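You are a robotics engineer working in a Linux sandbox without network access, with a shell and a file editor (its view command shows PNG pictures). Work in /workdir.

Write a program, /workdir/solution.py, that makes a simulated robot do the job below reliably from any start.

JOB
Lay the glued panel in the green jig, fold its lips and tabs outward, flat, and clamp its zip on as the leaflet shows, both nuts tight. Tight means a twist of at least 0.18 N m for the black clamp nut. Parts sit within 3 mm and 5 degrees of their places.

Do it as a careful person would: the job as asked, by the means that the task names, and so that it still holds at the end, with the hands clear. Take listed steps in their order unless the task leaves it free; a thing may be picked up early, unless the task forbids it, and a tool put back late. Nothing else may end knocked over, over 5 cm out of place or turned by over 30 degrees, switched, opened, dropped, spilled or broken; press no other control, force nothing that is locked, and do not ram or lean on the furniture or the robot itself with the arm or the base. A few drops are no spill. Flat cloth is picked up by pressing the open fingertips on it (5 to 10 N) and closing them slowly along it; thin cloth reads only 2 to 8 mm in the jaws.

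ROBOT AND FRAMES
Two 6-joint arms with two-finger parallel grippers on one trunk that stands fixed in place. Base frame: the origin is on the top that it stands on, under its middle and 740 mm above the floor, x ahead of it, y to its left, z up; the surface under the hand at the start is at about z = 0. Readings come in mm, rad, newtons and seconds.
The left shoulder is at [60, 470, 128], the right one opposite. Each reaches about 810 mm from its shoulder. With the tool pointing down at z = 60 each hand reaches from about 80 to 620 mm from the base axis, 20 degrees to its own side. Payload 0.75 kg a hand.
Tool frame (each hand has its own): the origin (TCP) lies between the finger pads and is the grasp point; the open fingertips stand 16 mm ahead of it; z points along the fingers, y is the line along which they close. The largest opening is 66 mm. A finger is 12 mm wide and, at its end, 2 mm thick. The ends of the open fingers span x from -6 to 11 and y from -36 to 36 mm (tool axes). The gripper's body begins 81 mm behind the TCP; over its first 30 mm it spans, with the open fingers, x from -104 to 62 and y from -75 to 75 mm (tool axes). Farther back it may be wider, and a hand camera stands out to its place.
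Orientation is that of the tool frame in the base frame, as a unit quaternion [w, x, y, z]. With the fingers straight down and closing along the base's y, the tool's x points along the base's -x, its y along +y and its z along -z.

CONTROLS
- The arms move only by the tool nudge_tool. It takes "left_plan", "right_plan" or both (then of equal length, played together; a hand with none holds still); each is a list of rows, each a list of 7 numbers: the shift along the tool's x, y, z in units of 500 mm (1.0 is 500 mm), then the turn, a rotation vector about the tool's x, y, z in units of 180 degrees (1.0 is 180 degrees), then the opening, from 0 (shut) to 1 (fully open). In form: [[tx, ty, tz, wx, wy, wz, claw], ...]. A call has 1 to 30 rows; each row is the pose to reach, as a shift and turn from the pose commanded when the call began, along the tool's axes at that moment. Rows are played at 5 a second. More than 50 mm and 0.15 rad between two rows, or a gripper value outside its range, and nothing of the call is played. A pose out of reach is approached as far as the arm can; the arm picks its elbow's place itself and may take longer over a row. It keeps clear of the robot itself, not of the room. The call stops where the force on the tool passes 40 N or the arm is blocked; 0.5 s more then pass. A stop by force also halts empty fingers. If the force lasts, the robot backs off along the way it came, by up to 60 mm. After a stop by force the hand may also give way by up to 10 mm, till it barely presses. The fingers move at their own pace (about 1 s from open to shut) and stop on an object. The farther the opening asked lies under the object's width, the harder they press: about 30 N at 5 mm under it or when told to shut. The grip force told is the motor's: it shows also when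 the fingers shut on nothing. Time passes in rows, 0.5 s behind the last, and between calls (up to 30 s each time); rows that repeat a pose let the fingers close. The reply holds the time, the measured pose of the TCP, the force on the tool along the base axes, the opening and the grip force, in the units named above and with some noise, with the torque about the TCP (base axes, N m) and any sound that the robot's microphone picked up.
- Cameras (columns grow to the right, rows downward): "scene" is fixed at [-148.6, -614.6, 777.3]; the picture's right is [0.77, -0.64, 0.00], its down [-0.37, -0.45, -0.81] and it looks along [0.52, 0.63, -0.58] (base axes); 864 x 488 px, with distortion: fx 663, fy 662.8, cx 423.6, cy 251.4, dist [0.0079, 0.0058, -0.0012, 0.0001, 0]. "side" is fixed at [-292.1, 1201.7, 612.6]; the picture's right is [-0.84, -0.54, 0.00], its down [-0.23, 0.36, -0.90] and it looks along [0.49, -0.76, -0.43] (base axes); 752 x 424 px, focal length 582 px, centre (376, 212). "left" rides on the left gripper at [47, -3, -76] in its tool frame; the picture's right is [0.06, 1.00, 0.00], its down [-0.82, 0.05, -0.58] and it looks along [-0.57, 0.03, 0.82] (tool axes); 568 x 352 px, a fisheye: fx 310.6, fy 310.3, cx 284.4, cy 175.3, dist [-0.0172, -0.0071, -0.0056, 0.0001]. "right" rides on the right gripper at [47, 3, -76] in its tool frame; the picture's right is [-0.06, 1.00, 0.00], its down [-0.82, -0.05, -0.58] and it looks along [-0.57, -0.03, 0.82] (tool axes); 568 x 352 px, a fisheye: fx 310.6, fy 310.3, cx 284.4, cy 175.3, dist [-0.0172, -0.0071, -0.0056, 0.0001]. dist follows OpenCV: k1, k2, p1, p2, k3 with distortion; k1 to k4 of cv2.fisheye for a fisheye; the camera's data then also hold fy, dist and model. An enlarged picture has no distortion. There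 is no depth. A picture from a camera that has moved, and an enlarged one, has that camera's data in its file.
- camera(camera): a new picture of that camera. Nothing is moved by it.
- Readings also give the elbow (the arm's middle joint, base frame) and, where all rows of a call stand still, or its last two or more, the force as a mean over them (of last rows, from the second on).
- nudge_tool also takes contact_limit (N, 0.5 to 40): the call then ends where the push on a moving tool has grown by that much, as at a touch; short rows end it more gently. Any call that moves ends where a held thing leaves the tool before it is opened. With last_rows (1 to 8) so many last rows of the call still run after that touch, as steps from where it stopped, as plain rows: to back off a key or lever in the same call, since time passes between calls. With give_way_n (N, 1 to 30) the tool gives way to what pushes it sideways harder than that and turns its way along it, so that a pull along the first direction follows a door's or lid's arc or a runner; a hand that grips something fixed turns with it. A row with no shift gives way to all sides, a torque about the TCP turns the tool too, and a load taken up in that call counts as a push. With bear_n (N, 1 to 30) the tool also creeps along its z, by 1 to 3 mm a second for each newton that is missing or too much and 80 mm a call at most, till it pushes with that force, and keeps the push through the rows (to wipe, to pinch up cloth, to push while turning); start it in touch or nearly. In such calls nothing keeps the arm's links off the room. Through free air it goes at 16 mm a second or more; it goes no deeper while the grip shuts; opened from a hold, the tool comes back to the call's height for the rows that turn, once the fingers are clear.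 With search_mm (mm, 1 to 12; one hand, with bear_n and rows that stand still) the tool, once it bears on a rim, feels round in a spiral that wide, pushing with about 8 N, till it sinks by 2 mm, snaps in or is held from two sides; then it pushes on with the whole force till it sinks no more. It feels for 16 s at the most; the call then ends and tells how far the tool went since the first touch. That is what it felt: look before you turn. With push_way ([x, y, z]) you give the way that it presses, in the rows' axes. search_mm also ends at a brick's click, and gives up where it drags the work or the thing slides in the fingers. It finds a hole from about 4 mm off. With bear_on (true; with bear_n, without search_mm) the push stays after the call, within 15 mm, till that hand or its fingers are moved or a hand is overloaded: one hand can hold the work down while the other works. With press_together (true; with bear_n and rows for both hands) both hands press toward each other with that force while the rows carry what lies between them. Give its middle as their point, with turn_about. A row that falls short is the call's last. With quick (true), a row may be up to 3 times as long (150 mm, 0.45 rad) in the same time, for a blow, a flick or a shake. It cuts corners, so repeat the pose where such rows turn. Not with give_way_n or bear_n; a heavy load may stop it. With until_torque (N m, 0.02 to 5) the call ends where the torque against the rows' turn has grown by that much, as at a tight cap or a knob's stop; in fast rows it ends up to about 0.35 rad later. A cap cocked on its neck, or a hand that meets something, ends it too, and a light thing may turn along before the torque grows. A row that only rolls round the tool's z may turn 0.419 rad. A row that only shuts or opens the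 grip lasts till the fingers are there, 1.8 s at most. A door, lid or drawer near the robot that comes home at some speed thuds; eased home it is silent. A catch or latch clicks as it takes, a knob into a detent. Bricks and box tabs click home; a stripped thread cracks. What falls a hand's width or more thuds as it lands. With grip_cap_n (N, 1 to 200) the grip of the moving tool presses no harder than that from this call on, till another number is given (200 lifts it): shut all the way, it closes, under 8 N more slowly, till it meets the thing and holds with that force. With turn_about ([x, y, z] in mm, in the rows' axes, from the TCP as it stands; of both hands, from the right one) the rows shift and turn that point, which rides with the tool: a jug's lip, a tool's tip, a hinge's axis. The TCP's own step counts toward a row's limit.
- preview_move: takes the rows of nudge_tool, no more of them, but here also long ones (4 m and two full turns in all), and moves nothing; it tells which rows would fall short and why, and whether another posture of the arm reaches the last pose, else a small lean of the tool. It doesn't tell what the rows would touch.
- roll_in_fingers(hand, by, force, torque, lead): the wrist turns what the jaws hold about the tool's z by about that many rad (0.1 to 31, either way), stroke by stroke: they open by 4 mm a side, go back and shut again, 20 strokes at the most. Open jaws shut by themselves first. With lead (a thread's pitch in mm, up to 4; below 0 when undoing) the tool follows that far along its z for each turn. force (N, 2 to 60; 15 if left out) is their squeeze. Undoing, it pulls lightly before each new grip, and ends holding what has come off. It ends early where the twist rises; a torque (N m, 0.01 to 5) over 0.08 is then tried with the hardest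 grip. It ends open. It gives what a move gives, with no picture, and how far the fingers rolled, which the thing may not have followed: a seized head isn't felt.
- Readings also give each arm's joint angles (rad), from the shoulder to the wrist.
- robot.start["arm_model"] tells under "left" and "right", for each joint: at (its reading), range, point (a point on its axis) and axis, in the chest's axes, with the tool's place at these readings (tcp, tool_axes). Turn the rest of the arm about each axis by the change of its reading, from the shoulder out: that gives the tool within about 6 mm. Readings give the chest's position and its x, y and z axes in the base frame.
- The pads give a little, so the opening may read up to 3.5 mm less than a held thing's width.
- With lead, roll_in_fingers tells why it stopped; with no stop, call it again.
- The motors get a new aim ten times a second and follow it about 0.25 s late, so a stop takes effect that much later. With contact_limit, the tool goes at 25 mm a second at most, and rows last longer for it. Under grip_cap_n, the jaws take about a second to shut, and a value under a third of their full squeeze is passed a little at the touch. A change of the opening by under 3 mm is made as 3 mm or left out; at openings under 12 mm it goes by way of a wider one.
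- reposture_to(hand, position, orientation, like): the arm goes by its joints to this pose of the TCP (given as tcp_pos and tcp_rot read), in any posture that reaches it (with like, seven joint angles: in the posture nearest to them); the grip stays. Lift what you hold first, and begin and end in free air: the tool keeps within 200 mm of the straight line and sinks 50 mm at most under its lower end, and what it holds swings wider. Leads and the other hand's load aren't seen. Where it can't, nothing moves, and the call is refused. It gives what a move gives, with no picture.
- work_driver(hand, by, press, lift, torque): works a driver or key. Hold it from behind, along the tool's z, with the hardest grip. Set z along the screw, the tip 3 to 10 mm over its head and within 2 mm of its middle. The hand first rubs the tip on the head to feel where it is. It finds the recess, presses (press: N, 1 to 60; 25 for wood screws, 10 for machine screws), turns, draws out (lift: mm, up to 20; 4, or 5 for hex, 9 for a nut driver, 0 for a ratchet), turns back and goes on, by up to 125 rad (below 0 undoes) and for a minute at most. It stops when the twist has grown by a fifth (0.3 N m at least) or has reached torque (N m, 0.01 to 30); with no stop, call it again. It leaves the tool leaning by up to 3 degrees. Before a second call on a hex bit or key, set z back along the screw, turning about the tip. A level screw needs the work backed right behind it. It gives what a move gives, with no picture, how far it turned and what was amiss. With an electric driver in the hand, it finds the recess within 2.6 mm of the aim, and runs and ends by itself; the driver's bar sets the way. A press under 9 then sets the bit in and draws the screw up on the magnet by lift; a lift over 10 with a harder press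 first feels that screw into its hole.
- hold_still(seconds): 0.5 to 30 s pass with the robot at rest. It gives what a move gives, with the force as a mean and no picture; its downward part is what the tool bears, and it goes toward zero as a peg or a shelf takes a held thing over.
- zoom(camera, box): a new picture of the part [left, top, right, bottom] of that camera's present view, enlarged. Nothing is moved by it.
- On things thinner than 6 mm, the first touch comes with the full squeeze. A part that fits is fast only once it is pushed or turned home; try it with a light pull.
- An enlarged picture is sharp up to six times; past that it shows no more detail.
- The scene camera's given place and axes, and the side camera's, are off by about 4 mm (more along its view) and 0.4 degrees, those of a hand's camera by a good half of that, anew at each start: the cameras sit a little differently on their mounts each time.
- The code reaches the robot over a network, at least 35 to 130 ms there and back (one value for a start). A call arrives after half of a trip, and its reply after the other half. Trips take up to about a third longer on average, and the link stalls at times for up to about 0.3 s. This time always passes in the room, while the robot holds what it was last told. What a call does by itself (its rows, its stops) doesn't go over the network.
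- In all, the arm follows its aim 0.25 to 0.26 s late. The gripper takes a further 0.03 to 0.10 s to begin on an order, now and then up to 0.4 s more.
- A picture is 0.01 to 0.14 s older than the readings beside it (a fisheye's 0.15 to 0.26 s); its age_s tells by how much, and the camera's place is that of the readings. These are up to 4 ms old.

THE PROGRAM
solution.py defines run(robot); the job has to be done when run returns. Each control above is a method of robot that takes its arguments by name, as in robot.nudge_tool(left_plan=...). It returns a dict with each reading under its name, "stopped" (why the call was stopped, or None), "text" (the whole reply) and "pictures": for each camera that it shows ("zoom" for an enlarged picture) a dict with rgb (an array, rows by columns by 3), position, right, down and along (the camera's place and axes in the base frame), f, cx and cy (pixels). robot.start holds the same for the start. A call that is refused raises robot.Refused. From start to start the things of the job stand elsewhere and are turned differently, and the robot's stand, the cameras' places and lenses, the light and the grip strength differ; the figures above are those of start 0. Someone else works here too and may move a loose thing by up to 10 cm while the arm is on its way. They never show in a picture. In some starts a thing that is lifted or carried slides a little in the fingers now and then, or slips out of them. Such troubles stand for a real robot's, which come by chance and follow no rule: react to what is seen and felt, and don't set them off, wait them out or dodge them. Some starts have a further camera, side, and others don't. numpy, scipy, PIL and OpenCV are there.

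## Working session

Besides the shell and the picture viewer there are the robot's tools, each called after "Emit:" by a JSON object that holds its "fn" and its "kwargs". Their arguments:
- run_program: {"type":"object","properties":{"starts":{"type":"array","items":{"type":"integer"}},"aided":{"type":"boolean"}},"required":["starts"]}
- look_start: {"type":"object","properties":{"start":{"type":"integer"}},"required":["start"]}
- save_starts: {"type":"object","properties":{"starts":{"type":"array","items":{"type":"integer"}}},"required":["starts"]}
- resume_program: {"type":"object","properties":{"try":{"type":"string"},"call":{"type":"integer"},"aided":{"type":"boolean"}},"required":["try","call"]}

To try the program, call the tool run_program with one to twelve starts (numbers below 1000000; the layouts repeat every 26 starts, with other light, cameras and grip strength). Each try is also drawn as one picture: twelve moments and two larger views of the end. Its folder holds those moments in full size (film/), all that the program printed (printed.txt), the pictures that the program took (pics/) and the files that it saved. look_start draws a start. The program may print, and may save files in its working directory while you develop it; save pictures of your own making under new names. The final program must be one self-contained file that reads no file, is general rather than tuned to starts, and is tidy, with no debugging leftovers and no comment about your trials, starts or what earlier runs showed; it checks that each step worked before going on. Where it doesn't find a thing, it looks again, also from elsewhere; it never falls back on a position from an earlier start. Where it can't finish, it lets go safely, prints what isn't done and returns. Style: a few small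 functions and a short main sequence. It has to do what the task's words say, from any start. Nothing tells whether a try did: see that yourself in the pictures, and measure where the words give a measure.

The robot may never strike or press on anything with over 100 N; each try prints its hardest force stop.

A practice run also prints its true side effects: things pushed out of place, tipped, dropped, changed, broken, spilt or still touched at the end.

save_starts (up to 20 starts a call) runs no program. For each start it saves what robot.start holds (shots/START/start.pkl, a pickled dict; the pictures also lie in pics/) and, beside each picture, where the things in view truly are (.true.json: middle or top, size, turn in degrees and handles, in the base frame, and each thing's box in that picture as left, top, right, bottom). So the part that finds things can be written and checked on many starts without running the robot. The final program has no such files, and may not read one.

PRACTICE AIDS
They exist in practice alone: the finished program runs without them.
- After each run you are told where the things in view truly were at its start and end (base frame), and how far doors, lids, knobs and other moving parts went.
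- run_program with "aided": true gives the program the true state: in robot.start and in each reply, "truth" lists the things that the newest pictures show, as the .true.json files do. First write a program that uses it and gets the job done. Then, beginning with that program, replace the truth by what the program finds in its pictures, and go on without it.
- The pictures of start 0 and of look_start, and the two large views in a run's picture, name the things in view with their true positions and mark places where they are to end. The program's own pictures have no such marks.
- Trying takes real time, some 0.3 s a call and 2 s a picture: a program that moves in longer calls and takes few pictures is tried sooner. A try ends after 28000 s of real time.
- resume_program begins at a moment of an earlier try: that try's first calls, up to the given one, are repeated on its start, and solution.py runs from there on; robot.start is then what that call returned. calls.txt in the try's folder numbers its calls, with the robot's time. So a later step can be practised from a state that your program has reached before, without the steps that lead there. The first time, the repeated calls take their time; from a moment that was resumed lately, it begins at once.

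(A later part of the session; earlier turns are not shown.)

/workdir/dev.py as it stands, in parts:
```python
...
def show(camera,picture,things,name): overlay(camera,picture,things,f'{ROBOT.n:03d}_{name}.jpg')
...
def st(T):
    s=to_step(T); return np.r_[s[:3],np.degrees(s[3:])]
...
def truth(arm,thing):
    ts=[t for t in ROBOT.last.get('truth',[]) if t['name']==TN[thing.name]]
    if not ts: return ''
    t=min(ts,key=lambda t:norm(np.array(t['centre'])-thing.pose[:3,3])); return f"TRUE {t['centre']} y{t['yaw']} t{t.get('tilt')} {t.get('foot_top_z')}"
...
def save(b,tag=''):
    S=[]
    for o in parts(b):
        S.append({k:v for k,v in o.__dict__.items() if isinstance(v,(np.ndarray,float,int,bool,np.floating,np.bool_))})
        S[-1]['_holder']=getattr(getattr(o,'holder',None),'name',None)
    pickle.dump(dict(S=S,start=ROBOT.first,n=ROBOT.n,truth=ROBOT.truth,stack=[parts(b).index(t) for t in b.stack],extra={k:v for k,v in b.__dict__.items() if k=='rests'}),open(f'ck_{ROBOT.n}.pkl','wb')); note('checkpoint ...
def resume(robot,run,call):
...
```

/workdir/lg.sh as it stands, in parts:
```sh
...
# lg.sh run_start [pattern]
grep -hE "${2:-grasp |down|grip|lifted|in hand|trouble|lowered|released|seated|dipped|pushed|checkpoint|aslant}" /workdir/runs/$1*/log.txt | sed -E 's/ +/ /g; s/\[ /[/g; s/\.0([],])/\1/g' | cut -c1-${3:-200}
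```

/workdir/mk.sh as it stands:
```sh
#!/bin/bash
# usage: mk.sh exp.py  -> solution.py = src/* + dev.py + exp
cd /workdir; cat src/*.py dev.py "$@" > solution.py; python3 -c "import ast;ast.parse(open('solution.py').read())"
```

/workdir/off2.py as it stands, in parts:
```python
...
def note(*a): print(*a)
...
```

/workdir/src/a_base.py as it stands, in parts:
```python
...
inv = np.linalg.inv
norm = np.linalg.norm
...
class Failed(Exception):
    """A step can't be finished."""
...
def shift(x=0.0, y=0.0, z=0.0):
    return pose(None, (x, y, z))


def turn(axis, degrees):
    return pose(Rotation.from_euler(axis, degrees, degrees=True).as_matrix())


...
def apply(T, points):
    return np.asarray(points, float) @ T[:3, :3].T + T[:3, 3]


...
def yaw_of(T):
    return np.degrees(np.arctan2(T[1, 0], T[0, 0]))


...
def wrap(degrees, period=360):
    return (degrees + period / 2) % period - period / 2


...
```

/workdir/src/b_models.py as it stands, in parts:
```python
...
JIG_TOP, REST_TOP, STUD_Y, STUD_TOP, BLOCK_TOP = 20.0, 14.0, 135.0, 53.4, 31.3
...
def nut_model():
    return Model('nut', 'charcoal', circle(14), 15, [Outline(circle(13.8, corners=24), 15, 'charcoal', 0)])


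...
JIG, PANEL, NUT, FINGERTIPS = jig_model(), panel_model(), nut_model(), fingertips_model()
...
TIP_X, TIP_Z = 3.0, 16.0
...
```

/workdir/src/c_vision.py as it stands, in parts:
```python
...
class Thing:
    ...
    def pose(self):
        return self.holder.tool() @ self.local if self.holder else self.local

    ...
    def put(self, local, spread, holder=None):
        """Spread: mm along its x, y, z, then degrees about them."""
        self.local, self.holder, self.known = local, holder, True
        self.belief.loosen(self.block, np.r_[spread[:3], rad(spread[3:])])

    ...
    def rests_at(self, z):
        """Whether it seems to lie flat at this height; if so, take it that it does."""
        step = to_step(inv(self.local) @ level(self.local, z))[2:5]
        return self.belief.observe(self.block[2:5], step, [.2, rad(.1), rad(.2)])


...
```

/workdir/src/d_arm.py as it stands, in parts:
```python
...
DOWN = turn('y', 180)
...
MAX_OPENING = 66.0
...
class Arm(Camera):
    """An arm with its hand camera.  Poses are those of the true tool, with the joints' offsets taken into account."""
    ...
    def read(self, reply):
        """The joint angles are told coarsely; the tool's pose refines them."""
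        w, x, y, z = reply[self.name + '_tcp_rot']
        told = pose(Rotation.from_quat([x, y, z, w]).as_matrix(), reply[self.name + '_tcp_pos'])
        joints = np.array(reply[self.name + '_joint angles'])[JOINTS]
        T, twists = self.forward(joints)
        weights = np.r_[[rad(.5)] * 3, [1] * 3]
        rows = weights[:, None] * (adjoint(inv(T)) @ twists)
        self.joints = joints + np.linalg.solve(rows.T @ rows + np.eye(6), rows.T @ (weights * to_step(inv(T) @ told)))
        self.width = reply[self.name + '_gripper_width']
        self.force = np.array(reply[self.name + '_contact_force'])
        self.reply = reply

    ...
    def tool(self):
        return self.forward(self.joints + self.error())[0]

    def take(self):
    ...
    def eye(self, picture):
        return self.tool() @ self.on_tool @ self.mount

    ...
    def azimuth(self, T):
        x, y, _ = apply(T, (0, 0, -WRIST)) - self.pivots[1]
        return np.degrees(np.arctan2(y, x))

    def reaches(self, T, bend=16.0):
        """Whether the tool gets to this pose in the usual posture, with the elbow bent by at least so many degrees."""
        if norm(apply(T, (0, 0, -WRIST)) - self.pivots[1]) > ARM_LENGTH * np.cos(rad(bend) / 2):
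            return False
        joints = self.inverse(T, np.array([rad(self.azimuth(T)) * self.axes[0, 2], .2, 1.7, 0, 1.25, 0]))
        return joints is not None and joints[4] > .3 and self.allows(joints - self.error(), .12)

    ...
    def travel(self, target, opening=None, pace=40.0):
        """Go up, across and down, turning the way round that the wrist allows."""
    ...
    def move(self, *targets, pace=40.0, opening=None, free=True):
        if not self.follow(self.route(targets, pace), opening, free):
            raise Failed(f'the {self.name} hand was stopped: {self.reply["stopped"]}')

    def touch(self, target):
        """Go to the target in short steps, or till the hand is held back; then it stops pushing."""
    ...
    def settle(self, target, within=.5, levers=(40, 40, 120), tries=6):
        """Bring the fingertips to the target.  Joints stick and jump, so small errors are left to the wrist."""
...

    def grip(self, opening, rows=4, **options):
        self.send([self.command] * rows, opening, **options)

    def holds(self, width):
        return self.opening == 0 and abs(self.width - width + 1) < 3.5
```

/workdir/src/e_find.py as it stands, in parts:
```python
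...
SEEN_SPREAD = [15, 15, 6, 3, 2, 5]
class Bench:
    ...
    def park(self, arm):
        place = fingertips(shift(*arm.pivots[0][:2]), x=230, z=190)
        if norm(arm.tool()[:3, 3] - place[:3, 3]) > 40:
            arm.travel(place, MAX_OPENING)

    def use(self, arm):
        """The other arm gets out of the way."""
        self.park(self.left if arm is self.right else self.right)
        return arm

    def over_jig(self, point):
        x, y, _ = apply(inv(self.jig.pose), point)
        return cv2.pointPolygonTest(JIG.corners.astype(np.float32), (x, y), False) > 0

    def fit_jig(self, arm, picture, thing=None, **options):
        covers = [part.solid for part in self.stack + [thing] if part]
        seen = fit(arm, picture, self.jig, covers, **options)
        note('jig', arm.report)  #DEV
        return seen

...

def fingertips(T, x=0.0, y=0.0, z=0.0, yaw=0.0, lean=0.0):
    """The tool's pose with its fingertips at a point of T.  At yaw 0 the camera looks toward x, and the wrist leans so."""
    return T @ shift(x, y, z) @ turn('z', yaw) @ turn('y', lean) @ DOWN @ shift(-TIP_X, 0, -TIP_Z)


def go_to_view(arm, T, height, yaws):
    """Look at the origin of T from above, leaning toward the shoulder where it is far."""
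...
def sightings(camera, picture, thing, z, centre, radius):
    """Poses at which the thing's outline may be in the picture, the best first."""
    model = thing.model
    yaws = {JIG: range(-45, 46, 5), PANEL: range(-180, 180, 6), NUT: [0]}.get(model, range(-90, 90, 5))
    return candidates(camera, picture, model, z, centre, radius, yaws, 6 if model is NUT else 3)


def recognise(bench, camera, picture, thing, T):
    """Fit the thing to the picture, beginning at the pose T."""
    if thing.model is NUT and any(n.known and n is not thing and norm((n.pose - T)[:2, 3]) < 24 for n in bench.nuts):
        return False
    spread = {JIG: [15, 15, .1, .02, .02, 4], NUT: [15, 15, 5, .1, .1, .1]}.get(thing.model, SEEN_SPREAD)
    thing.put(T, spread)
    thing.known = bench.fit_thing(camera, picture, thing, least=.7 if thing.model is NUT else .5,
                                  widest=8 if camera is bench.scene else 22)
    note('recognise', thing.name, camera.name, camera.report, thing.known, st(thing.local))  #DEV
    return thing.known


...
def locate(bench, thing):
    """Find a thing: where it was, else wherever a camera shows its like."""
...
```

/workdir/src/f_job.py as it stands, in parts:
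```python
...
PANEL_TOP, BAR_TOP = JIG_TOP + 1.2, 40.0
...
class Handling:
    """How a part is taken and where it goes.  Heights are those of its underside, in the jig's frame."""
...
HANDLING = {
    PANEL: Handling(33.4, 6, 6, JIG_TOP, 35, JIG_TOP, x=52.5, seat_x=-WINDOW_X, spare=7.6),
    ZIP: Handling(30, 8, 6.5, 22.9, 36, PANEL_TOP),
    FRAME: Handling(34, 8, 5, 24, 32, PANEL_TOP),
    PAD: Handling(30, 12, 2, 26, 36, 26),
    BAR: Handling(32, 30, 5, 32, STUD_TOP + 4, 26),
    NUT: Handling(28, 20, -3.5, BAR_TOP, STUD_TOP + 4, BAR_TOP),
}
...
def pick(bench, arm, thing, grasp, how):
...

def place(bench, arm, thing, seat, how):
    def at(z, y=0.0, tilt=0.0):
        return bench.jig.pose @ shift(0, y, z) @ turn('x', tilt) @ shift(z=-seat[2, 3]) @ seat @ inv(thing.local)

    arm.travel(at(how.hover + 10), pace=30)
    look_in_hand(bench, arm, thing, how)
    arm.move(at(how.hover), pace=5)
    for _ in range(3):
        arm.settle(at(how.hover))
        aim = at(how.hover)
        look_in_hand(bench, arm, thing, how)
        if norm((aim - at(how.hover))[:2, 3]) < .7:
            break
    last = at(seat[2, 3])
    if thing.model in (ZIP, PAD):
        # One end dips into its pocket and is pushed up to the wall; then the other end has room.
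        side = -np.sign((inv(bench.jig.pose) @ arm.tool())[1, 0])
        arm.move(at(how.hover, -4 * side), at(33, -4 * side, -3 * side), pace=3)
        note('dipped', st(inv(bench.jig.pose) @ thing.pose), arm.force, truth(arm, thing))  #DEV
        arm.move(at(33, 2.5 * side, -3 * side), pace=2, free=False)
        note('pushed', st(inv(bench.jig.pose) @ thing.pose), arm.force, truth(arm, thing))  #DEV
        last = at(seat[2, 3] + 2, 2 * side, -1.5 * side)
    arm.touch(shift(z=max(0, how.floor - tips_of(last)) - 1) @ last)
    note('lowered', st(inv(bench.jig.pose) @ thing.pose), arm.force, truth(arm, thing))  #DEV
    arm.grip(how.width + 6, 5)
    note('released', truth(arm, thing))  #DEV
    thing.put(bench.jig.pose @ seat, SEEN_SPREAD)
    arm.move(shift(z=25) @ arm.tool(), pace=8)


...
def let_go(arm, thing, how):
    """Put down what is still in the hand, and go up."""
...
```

```bash
cd /workdir; sed -i 's/circle(13.8, corners=24)/circle(13.62, corners=24)/' src/b_models.py; python3 - <<'E'
p='/workdir/src/d_arm.py'; s=open(p).read()
s=s.replace('''    def grip(self,''','''    def roll(self, angle, pace=.4, **options):
        """Turn the wrist alone, clockwise as seen from behind the tool."""
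        count = int(abs(angle) / pace) + 1
        rows = [[0, 0, 0, 0, 0, float(angle * k / count / np.pi), self.opening / MAX_OPENING] for k in range(1, count + 1)]
        before = self.joints[5]
        self.read(self.robot.nudge_tool(**{self.name + '_plan': rows}, **options))
        self.command = self.command + np.eye(6)[5] * (self.joints[5] - before)

    def grip(self,''')
open(p,'w').write(s)
E
cat > e8.py <<'E'
def main(robot):
    b=resume(robot,'042_start1',267)
    nut=b.nuts[0]; how=HANDLING[NUT]; arm=b.left
    def rep(tag):
        r=arm.reply; note(tag,r['t'],'j6',round(arm.joints[5],3),st(inv(b.jig.pose@shift(0,STUD_Y))@arm.tool())[:3],'F',arm.force,'T',r['left_wrist_torque'],'w',arm.width,r['stopped'],truth(arm,nut))
    def tr():
        robot.camera(camera='scene')
    note(arm.limits, arm.axes[5], arm.home_tool[:3,2])
    T=arm.tool(); arm.touch(shift(z=-5)@T); rep('down')
    arm.grip(38,4); rep('open')
    def hold(): return b.jig.pose@shift(0,STUD_Y,BAR_TOP+3.5+TIP_Z)@turn('z',yaw_of(inv(b.jig.pose)@arm.tool()@DOWN))@DOWN
    nut.put(b.jig.pose@shift(0,STUD_Y,46),SEEN_SPREAD)
    arm.settle(hold(),within=.8); rep('settled')
    for k in range(11):
        arm.roll(-2.4-arm.joints[5]); rep('back')
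        arm.grip(0,4,grip_cap_n=30); rep('grip')
        arm.roll(4.8,until_torque=.12); rep('turn')
        if arm.reply['stopped']: break
        arm.grip(38,3)
    save(b,'snug'); note(arm.reply['text'][-300:])
    arm.read(robot.hold_still(seconds=1)); rep('still')
    for k in range(3):
        arm.roll(.1,pace=.03); rep('more')
E
./mk.sh e8.py
```

```text
(no output)
```

Emit:
{"fn": "resume_program", "kwargs": {"try": "042_start1", "call": 267, "aided": true}}

```text
start 1: the program ran to its end; ended at 528 s after 57 calls; force stops 0; side effects: zp bar is still touched; zp nut0 is still touched; picture: runs/043_start1/film.png
truly, at the start (base frame, mm): glued purse panel middle [335.0, 416.0, 15.0], turned -88.0 degrees; black zip middle [317.0, -147.0, 17.0], turned 34.0 degrees; white stiffener frame middle [354.0, -202.0, 15.0], turned 34.0 degrees; red press pad middle [439.0, 149.0, 17.0], turned -91.0 degrees; press bar middle [503.0, 148.0, 18.0], turned -91.0 degrees; black clamp nut middle [133.0, 341.0, 8.0], turned 90.0 degrees; black clamp nut middle [582.0, 373.0, 8.0], turned -56.0 degrees; letter e type middle [388.0, -467.0, 20.0], turned -90.0 degrees; letter r type middle [388.0, -511.0, 20.0], turned 90.0 degrees; letter t type middle [442.0, -489.0, 20.0], turned -90.0 degrees; letter m type middle [442.0, -533.0, 20.0], turned -90.0 degrees; slotted plate middle [370.0, -365.0, 17.0], turned 0.0 degrees; type board middle [415.0, -555.0, 5.0], turned -90.0 degrees; plate rest middle [370.0, -365.0, 7.0], turned -90.0 degrees; leaflet middle [609.0, -555.0, 133.0], turned -90.0 degrees; lower window lip middle [359.0, 416.0, 19.0], turned to 68.0 degrees (shut 0.0, open 110.0)
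truly, at the end (base frame, mm): glued purse panel middle [305.0, 115.0, 21.0], turned -90.0 degrees; black zip middle [336.0, 115.0, 25.0], turned -90.0 degrees; white stiffener frame middle [336.0, 115.0, 24.0], turned -90.0 degrees; red press pad middle [335.0, 116.0, 28.0], turned -90.0 degrees; press bar middle [334.0, 114.0, 36.0], turned -90.0 degrees; black clamp nut middle [335.0, 250.0, 52.0], turned 153.0 degrees; black clamp nut middle [582.0, 373.0, 8.0], turned -56.0 degrees; bar rest middle [471.0, 148.0, 7.0], turned -91.0 degrees; panel rest middle [335.0, 416.0, 7.0], turned -88.0 degrees; letter e type middle [388.0, -467.0, 20.0], turned -90.0 degrees; letter r type middle [388.0, -511.0, 20.0], turned 90.0 degrees; slotted plate middle [370.0, -365.0, 17.0], turned 0.0 degrees; plate rest middle [370.0, -365.0, 7.0], turned -90.0 degrees; letter t type middle [442.0, -489.0, 20.0], turned -90.0 degrees; letter m type middle [442.0, -533.0, 20.0], turned -90.0 degrees; type board middle [415.0, -555.0, 5.0], turned -90.0 degrees
truly, parts that move: lower window lip turns from 0 (shut) to 110 (open) degrees: 68 at the start, 68 to 68 on the way, 68 at the end
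```

```bash
cd /workdir; cat runs/043_start1/log.txt | sed -E 's/ +/ /g; s/\.0([],])/\1/g' | cut -c1-260 | grep -v 'jig [0-9]'
```

```text
[267] [[-3.05 3.05]
 [-1.82 1.22]
 [ 0.03 3.11]
 [-3.05 3.05]
 [-1.83 2.2 ]
 [-3.05 3.05]] [ 0.01 -0. 1. ] [-0.01 0. -1. ]
[268] touch 3.5 3.6 [0. 0.4 5.8]
[269] touch 4.9 3.7 [ 9.1 -5.1 -0.3]
[270] touch 6.2 3.7 [ 0.6 1.2 13.7]
[271] touch 7.4 3.7 [-0.2 0.6 16. ]
[272] touch 8.7 4.1 [ 0.1 1.9 17.1]
[273] down 464.3 j6 -0.391 [-0.73 2.57 64.34] F [-0.3 -0.3 1.3] T [0.06, -0.18, -0.01] w 25.5 None TRUE [336, 250, 53] y92.0 t0 [46, 61]
[274] open 465.8 j6 -0.391 [-0.73 2.48 64.43] F [ 1. -1.1 -0.7] T [0.18, 0.11, 0.02] w 38.4 None TRUE [336, 250, 53] y92.0 t0 [46, 61]
[276] settled 468.6 j6 -0.394 [-0.3 0.05 59.39] F [ 2. -1.1 -0.7] T [0.23, 0.11, 0.01] w 38.4 None TRUE [336, 250, 53] y92.0 t0 [46, 61]
[277] back 470.4 j6 1.594 [-0.43 -0.3 59.63] F [ 0.2 -0.7 -2. ] T [0.12, 0.07, -0.06] w 38.4 None TRUE [336, 250, 53] y92.0 t0 [46, 61]
[278] grip 472.0 j6 1.607 [ 0.01 0.05 59.67] F [ 0.4 -0.6 -0.5] T [-0.03, 0.05, 0.06] w 26.5 None TRUE [336, 250, 53] y92.0 t0 [46, 61]
[279] turn 474.9 j6 -3.056 [ 0.96 0.2 59.34] F [ 4.9 -1.7 0.1] T [0.21, 0.12, 0.01] w 26.2 None TRUE [335, 250, 52] y-177.0 t0 [45, 60]
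[281] back 477.1 j6 -3.061 [-1.05 -1.49 59.39] F [ 3.2 -1.2 -0.6] T [0.04, 0.19, 0] w 38.4 None TRUE [335, 250, 52] y-177.0 t0 [45, 60]
[282] grip 478.9 j6 -3.06 [ 0.37 0.39 59.3 ] F [ 5.2 -2.5 0.9] T [0.31, 0.01, 0.07] w 26.5 None TRUE [336, 250, 52] y-178.0 t0 [45, 60]
[283] turn 479.6 j6 -3.06 [ 0.36 0.35 59.39] F [ 2.9 3.9 -0.1] T [-0.41, -0.04, 0.02] w 26.5 None TRUE [335, 250, 52] y-179.0 t0 [45, 60]
[285] back 481.8 j6 -3.063 [-2.94 -3.74 59.37] F [ 0.4 -0.3 -1.9] T [-0.21, -0.11, 0.04] w 38.4 None TRUE [335, 250, 52] y180.0 t0 [45, 60]
[286] grip 483.6 j6 -3.063 [ 0.1 0.3 59.5] F [ 2.2 3.3 -0.2] T [-0.04, -0.14, 0.06] w 26.2 None TRUE [335, 250, 52] y179.0 t0 [45, 60]
[287] turn 484.4 j6 -3.063 [ 0.09 0.3 59.48] F [ 6.1 1.4 -0.3] T [-0.15, 0.26, 0.1] w 26.2 None TRUE [335, 250, 52] y179.0 t0 [45, 60]
[289] back 486.5 j6 -3.063 [-3.52 -3.9 59.55] F [ 2.2 0.3 -1.5] T [-0.1, -0.06, 0] w 38.4 None TRUE [335, 250, 52] y177.0 t0 [45, 60]
[290] grip 488.1 j6 -3.061 [ 0.37 0.38 59.6 ] F [ 6.5 3.8 -0.8] T [-0.06, 0.21, 0.03] w 26.2 None TRUE [335, 250, 52] y176.0 t0 [45, 60]
[291] turn 488.9 j6 -3.066 [ 0.39 0.37 59.48] F [10.3 0.6 3.2] T [0, 0.26, 0.1] w 26.2 None TRUE [335, 250, 52] y176.0 t0 [45, 60]
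[293] back 491.0 j6 -3.06 [-3.66 -4.13 59.47] F [ 5.1 -2.2 1.7] T [0.06, 0.1, 0.09] w 38.8 None TRUE [335, 250, 52] y175.0 t0 [45, 60]
[294] grip 492.6 j6 -3.061 [ 0.08 0.14 59.71] F [9.2 3.4 0.7] T [0.21, 0.03, 0.08] w 25.8 None TRUE [335, 250, 52] y174.0 t0 [45, 60]
[295] turn 493.4 j6 -3.061 [ 0.15 0.09 59.66] F [11.9 0.8 6.2] T [0.01, 0.32, 0.13] w 25.8 None TRUE [335, 250, 52] y174.0 t0 [45, 60]
[297] back 495.6 j6 -3.061 [-3.79 -4.16 57.95] F [ 7.4 1.4 -1.7] T [-0.23, -0.13, 0.02] w 38.8 None TRUE [335, 250, 52] y174.0 t0 [45, 60]
[298] grip 497.4 j6 -3.061 [-0.42 0.38 58.29] F [7.4 7.9 0. ] T [-0.16, -0.29, -0.02] w 26.2 None TRUE [335, 250, 52] y173.0 t0 [45, 60]
[299] turn 498.2 j6 -3.058 [-0.39 0.36 58.23] F [12.6 6.3 -0.4] T [-0.12, 0.39, 0.09] w 26.2 None TRUE [335, 250, 52] y173.0 t0 [45, 60]
[301] back 500.4 j6 -3.061 [-4.69 -4.3 58.22] F [ 7.6 4.2 -1. ] T [-0.28, -0.09, 0.04] w 39.4 None TRUE [335, 250, 52] y172.0 t0 [45, 60]
[302] grip 502.1 j6 -3.061 [-0.58 0.23 58.49] F [11.9 7. -0.9] T [0.03, -0.18, 0] w 25.8 None TRUE [335, 250, 52] y171.0 t0 [45, 60]
[303] turn 502.9 j6 -3.061 [-0.53 0.18 58.51] F [14.1 6.4 3.5] T [-0.03, 0.21, 0.13] w 25.8 None TRUE [335, 250, 52] y171.0 t0 [45, 60]
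[305] back 505.0 j6 -3.059 [-4.82 -4.3 57.92] F [10.3 4.2 -1.5] T [-0.1, 0.08, 0] w 39.4 None TRUE [335, 250, 52] y171.0 t0 [45, 60]
[306] grip 506.8 j6 -3.059 [-0.43 0.34 58.26] F [13.1 7.9 0.1] T [0.02, -0.4, -0.09] w 25.8 None TRUE [335, 250, 52] y169.0 t0 [45, 60]
[307] turn 507.6 j6 -3.056 [-0.4 0.38 58.35] F [16.3 6.3 0.5] T [-0.09, 0.13, 0.08] w 25.8 None TRUE [335, 250, 52] y169.0 t0 [45, 60]
[309] back 509.8 j6 -3.056 [-4.76 -4.22 57.9 ] F [12.6 5.3 1.4] T [-0.4, 0.06, 0.15] w 39.1 None TRUE [335, 250, 52] y169.0 t0 [45, 60]
[310] grip 511.5 j6 -3.058 [-0.51 0.18 58.42] F [16.5 7.6 1.4] T [0.02, 0.05, 0.03] w 25.8 None TRUE [335, 250, 52] y167.0 t0 [45, 60]
[311] turn 512.3 j6 -3.058 [-0.45 0.16 58.32] F [20.2 6.1 6.9] T [-0.07, 0.15, 0.2] w 25.8 None TRUE [335, 250, 52] y167.0 t0 [45, 60]
[313] back 514.5 j6 -3.056 [-4.55 -4.21 58.3 ] F [15.5 5.2 3.9] T [-0.4, 0.18, 0.13] w 38.8 None TRUE [335, 250, 52] y166.0 t0 [45, 60]
[314] grip 516.0 j6 -3.061 [-0.07 -0.46 58.9 ] F [18.6 10. 1.6] T [-0.2, -0.08, 0.05] w 25.8 None TRUE [335, 250, 52] y163.0 t0 [45, 60]
[315] turn 516.8 j6 -3.061 [-0.07 -0.46 58.9 ] F [21.1 9.4 2.6] T [-0.13, 0.07, 0.15] w 25.5 None TRUE [335, 250, 52] y163.0 t0 [45, 60]
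[317] back 519.0 j6 -3.052 [-4.61 -4.74 58.48] F [19.9 3.6 7.7] T [-0.35, 0.28, 0.19] w 38.8 None TRUE [335, 250, 52] y162.0 t0 [45, 60]
[318] grip 520.6 j6 -3.055 [-0.2 -0.49 59.31] F [21.4 8.5 5.5] T [-0.01, 0.04, 0.04] w 25.8 None TRUE [335, 250, 52] y160.0 t0 [45, 60]
[319] turn 521.3 j6 -3.056 [-0.18 -0.48 59.32] F [21.4 12.2 2.6] T [-0.45, -0.15, 0] w 25.8 None TRUE [335, 250, 52] y160.0 t0 [45, 60]
[320] checkpoint snug
[320] 65.6
right_grip_force: 0.1
right_joint angles: [-0.005, -0.424, 0, 2.051, 0.054, 1.494, -0.03]
right_elbow: [-9, -469.8, 426]
left joints allow a turn about the tool's z of: [0, -6.109]
chest position: [-0.1, -0.1, 127.9]
chest axes: [[1, 0, 0.0001], [0, 1, 0], [-0.0001, 0, 1]]
[321] still 524.1 j6 -3.054 [-4.57 -4.49 58.93] F [18.5 7.8 3.1] T [-0.34, 0.13, 0.1] w 38.4 None TRUE [335, 250, 52] y160.0 t0 [45, 60]
[322] more 525.3 j6 -3.054 [-4.6 -4.86 59.01] F [20.5 6.9 8.2] T [-0.45, 0.37, 0.21] w 38.4 None TRUE [335, 250, 52] y157.0 t0 [45, 60]
[323] more 526.4 j6 -3.053 [-4.57 -5.2 59.14] F [21.6 6.7 11.4] T [-0.42, 0.37, 0.3] w 38.4 None TRUE [335, 250, 52] y155.0 t0 [45, 60]
[324] more 527.6 j6 -3.047 [-4.5 -5.52 59.57] F [24.1 8.6 8.5] T [-0.68, 0.3, 0.41] w 38.8 None TRUE [335, 250, 52] y153.0 t0 [45, 60]
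```

```bash
cd /workdir; sed -i 's/arm.roll(-2.4-arm.joints\[5\])/arm.roll(arm.joints[5]-2.4)/' e8.py; sed -i 's/arm.roll(.1,pace=.03)/arm.roll(.04,pace=.02)/; s/for k in range(3):/for k in range(6):/' e8.py; ./mk.sh e8.py
```

```text
(no output)
```

Emit:
{"fn": "resume_program", "kwargs": {"try": "042_start1", "call": 267, "aided": true}}

```text
start 1: the program ran to its end; ended at 557 s after 51 calls; force stops 0; side effects: zp nut0 is still touched; picture: runs/044_start1/film.png
truly, at the start (base frame, mm): glued purse panel middle [335.0, 416.0, 15.0], turned -88.0 degrees; black zip middle [317.0, -147.0, 17.0], turned 34.0 degrees; white stiffener frame middle [354.0, -202.0, 15.0], turned 34.0 degrees; red press pad middle [439.0, 149.0, 17.0], turned -91.0 degrees; press bar middle [503.0, 148.0, 18.0], turned -91.0 degrees; black clamp nut middle [133.0, 341.0, 8.0], turned 90.0 degrees; black clamp nut middle [582.0, 373.0, 8.0], turned -56.0 degrees; letter e type middle [388.0, -467.0, 20.0], turned -90.0 degrees; letter r type middle [388.0, -511.0, 20.0], turned 90.0 degrees; letter t type middle [442.0, -489.0, 20.0], turned -90.0 degrees; letter m type middle [442.0, -533.0, 20.0], turned -90.0 degrees; slotted plate middle [370.0, -365.0, 17.0], turned 0.0 degrees; type board middle [415.0, -555.0, 5.0], turned -90.0 degrees; plate rest middle [370.0, -365.0, 7.0], turned -90.0 degrees; leaflet middle [609.0, -555.0, 133.0], turned -90.0 degrees; lower window lip middle [359.0, 416.0, 19.0], turned to 68.0 degrees (shut 0.0, open 110.0)
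truly, at the end (base frame, mm): glued purse panel middle [305.0, 115.0, 21.0], turned -90.0 degrees; black zip middle [336.0, 115.0, 25.0], turned -90.0 degrees; white stiffener frame middle [336.0, 115.0, 24.0], turned -90.0 degrees; red press pad middle [335.0, 116.0, 28.0], turned -90.0 degrees; press bar middle [336.0, 114.0, 36.0], turned -90.0 degrees; black clamp nut middle [336.0, 250.0, 47.0], turned 8.0 degrees; black clamp nut middle [582.0, 373.0, 8.0], turned -56.0 degrees; panel rest middle [335.0, 416.0, 7.0], turned -88.0 degrees; bar rest middle [471.0, 148.0, 7.0], turned -91.0 degrees; letter e type middle [388.0, -467.0, 20.0], turned -90.0 degrees; letter r type middle [388.0, -511.0, 20.0], turned 90.0 degrees; slotted plate middle [370.0, -365.0, 17.0], turned 0.0 degrees; plate rest middle [370.0, -365.0, 7.0], turned -90.0 degrees; letter t type middle [442.0, -489.0, 20.0], turned -90.0 degrees; letter m type middle [442.0, -533.0, 20.0], turned -90.0 degrees; type board middle [415.0, -555.0, 5.0], turned -90.0 degrees
truly, parts that move: lower window lip turns from 0 (shut) to 110 (open) degrees: 68 at the start, 68 to 68 on the way, 68 at the end
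```

```bash
cd /workdir; cat runs/044_start1/log.txt | sed -E 's/ +/ /g; s/\.0([],])/\1/g' | cut -c1-260 | grep -E 'turn |more|still|back|stopped'
```

```text
[277] back 470.9 j6 2.386 [-0.15 -0.24 59.83] F [-1.7 0.9 -3.3] T [-0.09, -0.13, -0.07] w 38.4 None TRUE [335, 250, 53] y92.0 t0 [46, 61]
[279] turn 475.5 j6 -2.382 [ 0.88 0.76 59.36] F [ 3.7 -1.2 -1.2] T [0.18, 0.09, 0.01] w 26.5 None TRUE [335, 250, 53] y178.0 t0 [45, 60]
[281] back 480.1 j6 2.391 [-0.2 -0.49 59.58] F [-2. 1.6 -2.5] T [-0.06, -0.16, -0.08] w 37.4 None TRUE [335, 250, 52] y176.0 t0 [45, 60]
[283] turn 484.7 j6 -2.384 [ 0.7 0.99 59.09] F [-0.2 0.9 -1.4] T [0.25, 0.12, 0.01] w 25.8 None TRUE [335, 250, 52] y-99.0 t0 [44, 59]
[285] back 489.0 j6 2.382 [-0.01 -0. 59.38] F [-1.7 0.6 -2.1] T [0, -0.08, -0.04] w 37.7 None TRUE [335, 250, 52] y-99.0 t0 [44, 59]
[287] turn 493.8 j6 -2.392 [ 0.92 1.01 58.67] F [ 3. -0.9 -2.7] T [0.3, 0.14, 0.01] w 25.2 None TRUE [335, 250, 51] y-14.0 t0 [43, 58]
[289] back 498.4 j6 2.387 [ 0.2 0.58 59.43] F [ 2.2 -1.7 -0.2] T [0.16, 0.18, 0.05] w 38.1 None TRUE [335, 250, 51] y-14.0 t0 [43, 58]
[291] turn 502.9 j6 -2.388 [ 0.48 0.87 58.93] F [ 1.5 -0.5 1.2] T [0.27, 0.11, 0.03] w 25.2 None TRUE [335, 250, 50] y72.0 t0 [43, 58]
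[293] back 507.7 j6 2.4 [ 0.48 0.47 59.22] F [ 1.4 -1.8 -0.2] T [0.13, 0.07, -0.02] w 38.1 None TRUE [335, 250, 50] y71.0 t0 [43, 58]
[295] turn 513.4 j6 -2.393 [ 1.03 0.62 58.72] F [ 2.8 -1. -4.3] T [0.28, 0.12, -0.01] w 25.2 None TRUE [335, 250, 49] y159.0 t0 [42, 57]
[297] back 518.0 j6 2.385 [-0.21 -0.06 59.45] F [-0.6 -0.2 -1.1] T [0.2, 0.06, -0.05] w 38.1 None TRUE [335, 250, 49] y158.0 t0 [42, 57]
[299] turn 522.5 j6 -2.384 [ 0.56 0.4 59.01] F [0. 1. 0.5] T [0.21, 0.21, 0.04] w 25.5 None TRUE [335, 250, 49] y-114.0 t0 [41, 56]
[301] back 527.0 j6 2.384 [-0.12 0.26 59.41] F [ 1.2 0.1 -0.6] T [0.09, 0.12, 0.03] w 38.4 None TRUE [335, 250, 49] y-114.0 t0 [41, 56]
[303] turn 531.7 j6 -2.388 [ 0.88 0.77 58.79] F [ 2.6 -2.1 0.3] T [0.3, 0.19, -0.02] w 25.8 None TRUE [335, 250, 48] y-26.0 t0 [40, 55]
[305] back 536.3 j6 2.394 [ 0.12 -0.19 59.35] F [ 1.6 -1.1 -1. ] T [0.06, 0.14, 0.02] w 37.7 None TRUE [335, 250, 48] y-27.0 t0 [40, 55]
[307] turn 540.9 j6 -2.382 [ 1.37 0.61 58.78] F [ 2.1 -1.6 -1.8] T [0.23, 0.08, -0.05] w 25.8 None TRUE [335, 250, 47] y62.0 t0 [40, 55]
[309] back 545.2 j6 2.388 [-0.13 0.32 59.07] F [ 0.8 -0.6 -1.2] T [0.06, 0.14, 0.04] w 38.1 None TRUE [335, 250, 47] y62.0 t0 [40, 55]
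[311] turn 548.4 j6 1.358 [-1.36 -0.26 59.29] F [-0.4 -0.3 0.6] T [0.31, 0.13, -0.23] w 25.2 stopped in row 4 (left hand): the torque grew by the amount asked; the commanded pose is now the measured one TRUE [335, 250, 47] y17.0 t0 [40, 55]
left joints allow a turn about the tool's z of: [4.363, -1.571]
stopped in row 4 (left hand): the torque grew by the amount asked; the commanded pose is now the measured one
[312] still 550.0 j6 1.371 [-1.35 -0.3 59.3 ] F [-0.3 1.1 0.7] T [-0.03, -0.12, -0.16] w 25.2 None TRUE [335, 250, 47] y18.0 t0 [40, 55]
[313] more 551.2 j6 1.37 [-1.34 -0.29 59.31] F [ 3.2 -3.8 4.3] T [0.12, 0.34, 0.32] w 25.2 None TRUE [335, 250, 47] y18.0 t0 [40, 55]
[314] more 552.4 j6 1.33 [-1.36 -0.2 59.29] F [0. 1. 0.5] T [-0.26, -0.24, 0.3] w 25.2 None TRUE [335, 250, 47] y16.0 t0 [40, 55]
[315] more 553.5 j6 1.299 [-1.45 -0.18 59.19] F [ 3.7 -2.7 3.4] T [0.1, 0.26, 0.42] w 25.2 None TRUE [336, 250, 47] y14.0 t0 [40, 55]
[316] more 554.7 j6 1.256 [-1.48 -0.18 59.26] F [ 0.4 1.1 -0.8] T [-0.22, -0.21, 0.39] w 25.2 None TRUE [335, 250, 47] y12.0 t0 [40, 55]
[317] more 555.9 j6 1.215 [-1.59 -0.08 59.29] F [-3.4 3.2 -0.4] T [-0.22, -0.22, 0.36] w 25.2 None TRUE [336, 250, 47] y10.0 t0 [40, 55]
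[318] more 557.0 j6 1.182 [-1.58 -0.1 59.31] F [ 1.1 -1.6 2.4] T [0.21, 0.24, 0.43] w 25.2 None TRUE [335, 250, 47] y8.0 t0 [40, 55]
```

```bash
cd /workdir
python3 - <<'E'
p='/workdir/src/d_arm.py'; s=open(p).read()
a=s.index("    def roll("); b=s.index("    def grip(")
s=s[:a]+'''    def roll(self, angle, **options):
        """Turn the wrist alone, clockwise as seen from behind the tool.  False if the call was stopped."""
        count = int(abs(angle) / .4) + 1
        rows = [[0, 0, 0, 0, 0, float(angle * k / count / np.pi), self.opening / MAX_OPENING] for k in range(1, count + 1)]
        self.read(self.robot.nudge_tool(**{self.name + '_plan': rows}, **options))
        self.command = self.joints if self.reply['stopped'] else self.command - np.eye(6)[5] * angle
        return not self.reply['stopped']

'''+s[b:]
s=s.replace("""        self.force = np.array(reply[self.name + '_contact_force'])
""","""        self.force = np.array(reply[self.name + '_contact_force'])  #DEV
        self.twist = reply[self.name + '_wrist_torque'][2]
""")
open(p,'w').write(s)
p='/workdir/src/e_find.py'; s=open(p).read()
s=s.replace("NUT: [15, 15, 5, .1, .1, .1]","NUT: [15, 15, 7, .1, .1, .1]")
open(p,'w').write(s)
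open('/workdir/src/g_nuts.py','w').write('''

# ---------------------------------------------------------------- the nuts

TWIST = .3                                            # N m at the wrist, whose own friction takes about .05
HAND = np.array([(x, side * y, z) for side in (1, -1) for x, y, z in
                 [(-3, 23, 16), (9, 23, 16), (-9, 29, -2), (15, 29, -2),
                  (-15, 75, -81), (15, 75, -81), (-104, 20, -81), (70, 25, -70)]])


def clear_notch(bench):
    """A nut in the jig's notch would be shut in by the panel: shut fingers drag it out by its top."""
    arm, nut, notch = bench.use(bench.left), bench.nuts[0], bench.jig.pose @ shift(-100)
    for _ in range(5):
        go_to_view(arm, notch, 110, [0])
        picture = arm.take()
        bench.fit_jig(arm, picture, widest=11)
        found = any(recognise(bench, arm, picture, nut, T) for T in sightings(arm, picture, nut, 0, notch[:2, 3], 36))
        show(arm, picture, [bench.jig, nut], 'notch')  #DEV
        nut.known = False
        if not found:
            return
        nut.rests_at(0)
        top = fingertips(nut.pose, z=NUT.height, yaw=yaw_of(inv(nut.pose) @ notch))
        arm.travel(shift(z=12) @ top, 0)
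        arm.settle(shift(z=12) @ top, within=1)
        arm.touch(shift(z=-2) @ top)
        note('drag', st(inv(top) @ arm.tool()), truth(arm, nut))  #DEV
        arm.move(shift(z=-3) @ top, fingertips(notch, x=-65, z=NUT.height - 3), pace=4, free=False)
        note('dragged', arm.force, truth(arm, nut))  #DEV
        arm.move(shift(z=20) @ arm.tool(), pace=8)
    raise Failed("a nut can't be got out of the jig's notch")


def crowding(bench, nut, tool):
    """How close the hand comes to the jig, to the leaflet that leans behind it, and to the other nut."""
    points = apply(inv(bench.jig.pose) @ tool, HAND)
    x, y, z = points.T
    low = points[z < JIG_TOP + 10, :2]
    gaps = [np.maximum(.8 * (190 + .7 * z - x), abs(y) - 235), np.array([outside_jig(point) for point in low])]
    gaps += [norm(low - (inv(bench.jig.pose) @ other.pose)[:2, 3], axis=1) - 14 for other in bench.nuts if other is not nut]
    return sum((np.maximum(20 - gap, 0) ** 2).sum() for gap in gaps)


def around(T, yaw):
    """The tool on the axis of a nut at T, with the fingertips just above its underside."""
    return fingertips(T, z=-HANDLING[NUT].depth, yaw=yaw) @ shift(TIP_X)


def choose_nut_grasp(bench, nut, tried):
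    arm = bench.use(bench.left)
    ahead = arm.azimuth(nut.pose @ DOWN) - yaw_of(nut.pose)
    options = [(crowding(bench, nut, around(nut.pose, yaw)) + abs(wrap(yaw - ahead)) / 10
                + 500 * sum(abs(wrap(yaw - other, 180)) < 25 for other in tried), yaw) for yaw in range(-180, 180, 10)]
    for _, yaw in sorted(options):
        if all(arm.reaches(shift(z=z) @ around(nut.pose, yaw)) for z in (0, 35)):
            note('grasp nut', yaw, _)  #DEV
            return arm, yaw
    raise Failed('a nut lies out of reach')


def put_on_stud(bench, arm, nut, stud):
    how = HANDLING[NUT]
    yaw = arm.azimuth(bench.jig.pose @ stud @ DOWN) - yaw_of(bench.jig.pose)

    def at(z):
        return bench.jig.pose @ stud @ shift(z=z) @ turn('z', yaw) @ DOWN @ shift(*-nut.local[:3, 3])

    line_up(bench, arm, nut, how, at)
    arm.touch(at(STUD_TOP - 8))
    note('lowered', st(inv(bench.jig.pose) @ nut.pose), arm.force, truth(arm, nut))  #DEV
    if (inv(bench.jig.pose) @ nut.pose)[2, 3] > STUD_TOP - 3.5:
        raise Failed("the nut doesn't go onto its stud")
    arm.grip(how.width + 10)
    nut.put(bench.jig.pose @ stud @ shift(z=STUD_TOP - 7), [.5, .5, 3, .1, .1, .1])


def take_hold(bench, arm, stud):
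    """Wind the open hand back, centre it on the stud, and shut it on the nut."""
    arm.roll(arm.joints[5] - 2.4)
    arm.settle(around(bench.jig.pose @ stud @ shift(z=BAR_TOP), yaw_of(inv(bench.jig.pose) @ arm.tool() @ DOWN)), within=1.2)
    arm.grip(0, grip_cap_n=30)
    if not arm.holds(HANDLING[NUT].width):
        raise Failed('there is no nut on the stud')


def is_tight(arm):
    """Turn on in small steps; whether the twist gets high enough and stays so."""
    twists = []
    while len(twists) < 20:
        arm.roll(.035)
        twists.append(arm.twist)
        if len(twists) > 1 and min(twists[-2:]) > TWIST:
            break
    note('twists', twists)  #DEV
    return min(twists[-2:]) > TWIST


def screw_down(bench, arm, stud, gently=False):
    """Turn the nut stroke by stroke till it is tight."""
    for _ in range(14):
        take_hold(bench, arm, stud)
        tight = (gently or not arm.roll(4.8, until_torque=.12)) and is_tight(arm)
        note('stroke', round(arm.joints[5], 2), st(inv(bench.jig.pose @ stud) @ arm.tool())[:3], arm.width, arm.force, arm.twist, tight)  #DEV
        gently = False
        arm.grip(HANDLING[NUT].width + 10, 3)
        if tight:
            return arm.move(shift(z=30) @ arm.tool(), pace=8)
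    raise Failed("the nut doesn't get tight")


def fasten(bench, nut, stud):
    """Fetch a nut, put it on a stud and tighten it."""
    how, tried = HANDLING[NUT], []
    for _ in range(10):
        locate(bench, nut)
        arm, yaw = choose_nut_grasp(bench, nut, tried)
        try:
            pick(bench, arm, nut, around(np.eye(4), yaw), how)
            put_on_stud(bench, arm, nut, stud)
            screw_down(bench, arm, stud)
            return
        except Failed as trouble:
            print('Trying again:', trouble)
            note('trouble', trouble, arm.width, truth(arm, nut))  #DEV
            tried = [] if nut.holder else tried + [yaw]
            let_go(arm, nut, how)
    raise Failed("a nut can't be screwed on")


def clamp(bench):
    """Both nuts go on; then the first one is tried again, since the second has pressed the pad further."""
    studs = [shift(y=STUD_Y), shift(y=-STUD_Y)]
    for nut in bench.nuts:
        locate(bench, nut)
    for nut, stud in zip(bench.nuts, studs):
        fasten(bench, nut, stud)
        save(bench, 'nut')  #DEV
    arm, seat = bench.left, bench.jig.pose @ studs[0] @ shift(z=BAR_TOP)
    hold = around(seat, arm.azimuth(seat @ DOWN) - yaw_of(seat))
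    arm.travel(shift(z=20) @ hold)
    arm.settle(shift(z=20) @ hold, within=1)
    arm.touch(hold)
    screw_down(bench, arm, studs[0], gently=True)
''')
p='/workdir/src/e_find.py'; s=open(p).read()
a=s.index("    def over_jig("); b=s.index("    def fit_jig(")
s=s[:a]+'''    def over_jig(self, point):
        return outside_jig(apply(inv(self.jig.pose), point)) < 0

'''+s[b:]
s=s.replace('''def fingertips(T,''','''def outside_jig(point):
    """How far a point (in the jig's frame) lies outside the jig's outline."""
    return -cv2.pointPolygonTest(JIG.corners.astype(np.float32), (float(point[0]), float(point[1])), True)


def fingertips(T,''')
open(p,'w').write(s)
p='/workdir/src/f_job.py'; s=open(p).read()
a=s.index("    arm.travel(at(how.hover + 10), pace=30)"); b=s.index("    last = at(seat[2, 3])")
body=s[a:b]
s=s[:a]+"    line_up(bench, arm, thing, how, at)\n"+s[b:]
s=s.replace("def place(bench,",'''def line_up(bench, arm, thing, how, at):
    """Carry the held thing to just above its place; at(z) is the tool's pose that has it there at height z."""
'''+body+"\n\ndef place(bench,")
s=s.replace("NUT: Handling(28, 20,","NUT: Handling(27, 20,")
open(p,'w').write(s)
E
cat > e8.py <<'E'
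def main(robot):
    b=resume(robot,'041_start1',225)
    clamp(b)
    b.park(b.left)
E
./mk.sh e8.py
```

```text
(no output)
```

Emit:
{"fn": "resume_program", "kwargs": {"try": "041_start1", "call": 225, "aided": true}}

```text
start 1: the program ran to its end; ended at 757 s after 206 calls; force stops 0; side effects: none; picture: runs/045_start1/film.png
truly, at the start (base frame, mm): glued purse panel middle [335.0, 416.0, 15.0], turned -88.0 degrees; black zip middle [317.0, -147.0, 17.0], turned 34.0 degrees; white stiffener frame middle [354.0, -202.0, 15.0], turned 34.0 degrees; red press pad middle [439.0, 149.0, 17.0], turned -91.0 degrees; press bar middle [503.0, 148.0, 18.0], turned -91.0 degrees; black clamp nut middle [133.0, 341.0, 8.0], turned 90.0 degrees; black clamp nut middle [582.0, 373.0, 8.0], turned -56.0 degrees; letter e type middle [388.0, -467.0, 20.0], turned -90.0 degrees; letter r type middle [388.0, -511.0, 20.0], turned 90.0 degrees; letter t type middle [442.0, -489.0, 20.0], turned -90.0 degrees; letter m type middle [442.0, -533.0, 20.0], turned -90.0 degrees; slotted plate middle [370.0, -365.0, 17.0], turned 0.0 degrees; type board middle [415.0, -555.0, 5.0], turned -90.0 degrees; plate rest middle [370.0, -365.0, 7.0], turned -90.0 degrees; leaflet middle [609.0, -555.0, 133.0], turned -90.0 degrees; lower window lip middle [359.0, 416.0, 19.0], turned to 68.0 degrees (shut 0.0, open 110.0)
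truly, at the end (base frame, mm): glued purse panel middle [305.0, 115.0, 21.0], turned -90.0 degrees; black zip middle [336.0, 115.0, 25.0], turned -90.0 degrees; white stiffener frame middle [336.0, 115.0, 24.0], turned -90.0 degrees; red press pad middle [336.0, 116.0, 28.0], turned -90.0 degrees; press bar middle [336.0, 114.0, 36.0], turned -90.0 degrees; black clamp nut middle [335.0, 250.0, 47.0], turned 65.0 degrees; black clamp nut middle [335.0, -20.0, 47.0], turned -115.0 degrees; letter e type middle [388.0, -467.0, 20.0], turned -90.0 degrees; panel rest middle [335.0, 416.0, 7.0], turned -88.0 degrees; letter r type middle [388.0, -511.0, 20.0], turned 90.0 degrees; slotted plate middle [370.0, -365.0, 17.0], turned 0.0 degrees; plate rest middle [370.0, -365.0, 7.0], turned -90.0 degrees; letter t type middle [442.0, -489.0, 20.0], turned -90.0 degrees; letter m type middle [442.0, -533.0, 20.0], turned -90.0 degrees; type board middle [415.0, -555.0, 5.0], turned -90.0 degrees; leaflet middle [609.0, -555.0, 133.0], turned -90.0 degrees
truly, parts that move: lower window lip turns from 0 (shut) to 110 (open) degrees: 68 at the start, 68 to 68 on the way, 68 at the end
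```

```bash
cd /workdir; cat runs/045_start1/log.txt | sed -E 's/ +/ /g; s/\.0([],])/\1/g' | cut -c1-230 | grep -vE 'touch|jig [0-9]|False \['
```

```text
[227] recognise nut scene 0.7 24/24 e12/12 s-0.25 True [133.48 339.19 -0.44 -0. 0. -0. ]
[227] recognise nut scene 0.7 24/24 e12/12 s-0.24 True [583.2 371.6 -0.43 -0. 0. 0. ]
[229] recognise nut left 0.0 22/24 e11/12 s0.01 True [133.29 337.54 -0.17 -0. -0. -0. ]
[231] recognise nut scene 0.7 24/24 e12/12 s-0.24 True [583.27 371.56 -0.42 -0. 0. 0. ]
[233] recognise nut left 0.0 24/24 e12/12 s-0.00 True [580.98 369.76 -0.39 -0. -0. 0. ]
[235] recognise nut left 0.0 24/24 e12/12 s-0.01 True [133.6 337.39 -0.69 -0. -0. 0. ]
[235] grasp nut -60 0.09216054744270821
[237] pregrasp 0.4 22/24 e12/12 s-0.12 [133.22 337.14 -0.02 -0. -0. -0. ]
[249] down [ 0.71 0.71 -0.38 -0.23 0.24 -0.19] [ 0. -1.7 -1.5] tips 3.873665301067671
[250] grip 25.8 16.5 TRUE [134, 341, 8] y91.0 t0 [0, 15]
[251] lifted 25.8 TRUE [134, 341, 29] y91.0 t0 [21, 36]
[253] in hand True 0.4 12/12 e8/8 s-0.05 [ -1.37 -0.04 21.04 89.97 155.83 -0.05] in jig [ -1.78 134.58 64.76 0.02 0.51 21.08] TRUE [333, 250, 74] y112.0 t1 [66, 81]
[261] in hand True 0.0 11/12 e7/8 s-0.01 [ -1.5 -0.06 21.23 -89.97 -155.83 0.24] in jig [ 0.66 134.97 57.16 0.33 -0.2 21.37] TRUE [335, 251, 66] y112.0 t0 [58, 74]
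[266] lowered [ 0.63 133.77 45.44 -0.04 0. 20.73] [ 0.9 1.1 -2. ] TRUE [335, 250, 54] y112.0 t1 [47, 62]
[272] stroke -2.39 [ 0.11 -0.53 60.52] 25.2 [ 0.4 -1.1 -2.7] 0.0 False
[276] stroke -2.38 [ 0.71 -0.41 60.62] 25.2 [ 2.6 -0.2 -3.1] 0.12 False
[280] stroke -2.38 [ 0.3 -0.52 60.71] 25.2 [ 3.4 -2.3 0.7] -0.02 False
[284] stroke -2.39 [ 1.02 -0.57 60.94] 25.2 [ 1.7 -0.4 -4.1] 0.01 False
[289] stroke -2.39 [ 0.42 -0.38 59.47] 25.2 [-0.2 0.5 -3.1] 0.05 False
[293] stroke -2.39 [ 0.76 -0.49 59.74] 25.2 [ 4.4 -2.9 -1.1] 0.07 False
[297] stroke -2.39 [ 0.27 -0.44 59.42] 25.2 [ 1.6 -1.9 -0.7] 0.03 False
[301] stroke -2.4 [ 0.66 -0.38 59.52] 25.2 [ 1.4 -0.6 -1.4] 0.03 False
[308] twists [0.13, 0.45, 0.41]
[308] stroke 1.42 [-0.81 -1. 59.91] 25.2 [-1.1 2.5 -0.2] 0.41 True
[310] checkpoint nut
[312] recognise nut left 0.0 19/24 e12/12 s-0.01 True [581.6 370.18 -0.64 -0. -0. -0. ]
[312] grasp nut -90 745.3627020376834
[314] pregrasp 0.2 21/24 e12/12 s-0.10 [581.64 369.97 -0.02 -0. -0. -0. ]
[329] down [-0.65 -0.02 -0.03 -0.05 -0.1 -0.15] [-1.1 -0.3 0.8] tips 3.521840513633098
[330] grip 26.5 16.4 TRUE [582, 373, 8] y-56.0 t0 [0, 15]
[331] lifted 26.5 TRUE [581, 374, 22] y-56.0 t0 [15, 30]
[333] in hand True 0.7 12/12 e12/12 s-0.06 [ -0.6 0.24 20.97 -127.13 -127.13 0.25] in jig [ 7.54 -141.61 75.05 -0.33 -1.36 29.7 ] TRUE [342, -25, 83] y-27.0 t1 [75, 91]
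[341] in hand True 0.3 13/13 e12/12 s-0.03 [ -1.63 0.31 21.39 -126.82 -126.82 0.9 ] in jig [ 0.24 -135.19 56.78 1.27 0.09 29.18] TRUE [335, -19, 66] y-31.0 t1 [59, 74]
[348] in hand True 0.0 13/13 e12/12 s-0.00 [ -1.65 0.35 21.53 -126.42 -126.43 1.74] in jig [ 0.03 -134.74 59.75 1.65 0.05 29.36] TRUE [334, -19, 69] y-31.0 t0 [62, 77]
[354] lowered [ 0.74 -136.09 45.2 1.36 0.4 29.15] [ 5.6 -12.5 1.7] TRUE [336, -20, 55] y-32.0 t0 [47, 62]
[360] stroke -2.4 [ 0.41 -0.45 59.65] 25.2 [ 0.9 0.7 -0.1] 0.07 False
[364] stroke -2.4 [-0.01 -0.38 59.9 ] 25.2 [-2.9 4.4 0.1] 0.02 False
[368] stroke -2.39 [-0.47 -0.44 60.05] 25.2 [-3.3 6.7 -0.5] 0.01 False
[372] stroke -2.39 [ 1.23 -0.83 59.8 ] 25.2 [ 5.6 -9.1 0.4] 0.04 False
[376] stroke -2.39 [ 0.94 -0.85 60.15] 25.2 [ 2.5 -4.3 0.6] 0.03 False
[380] stroke -2.39 [ 0.26 -0.47 59.67] 25.2 [ 5.8 -11. 3. ] 0.06 False
[384] stroke -2.39 [-0.09 -0.58 58.82] 25.2 [-0.5 2.1 0. ] 0.01 False
[392] stroke -2.4 [-0.31 -0.4 57.96] 25.2 [-7.7 14.5 -4.7] -0.01 False
[402] twists [0.15, 0.24, 0.21, 0.3, 0.33, 0.36]
[402] stroke 1.01 [ 1.84 -0.53 57.69] 25.2 [-3.6 7.1 -0.5] 0.36 True
[404] checkpoint nut
[428] twists [0.23, 0.2, 0.13, 0.2, 0.23, 0.38, 0.39]
[428] stroke 2.18 [-1.25 -1.17 60.17] 25.2 [-1.1 2.4 -0.3] 0.39 True
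```

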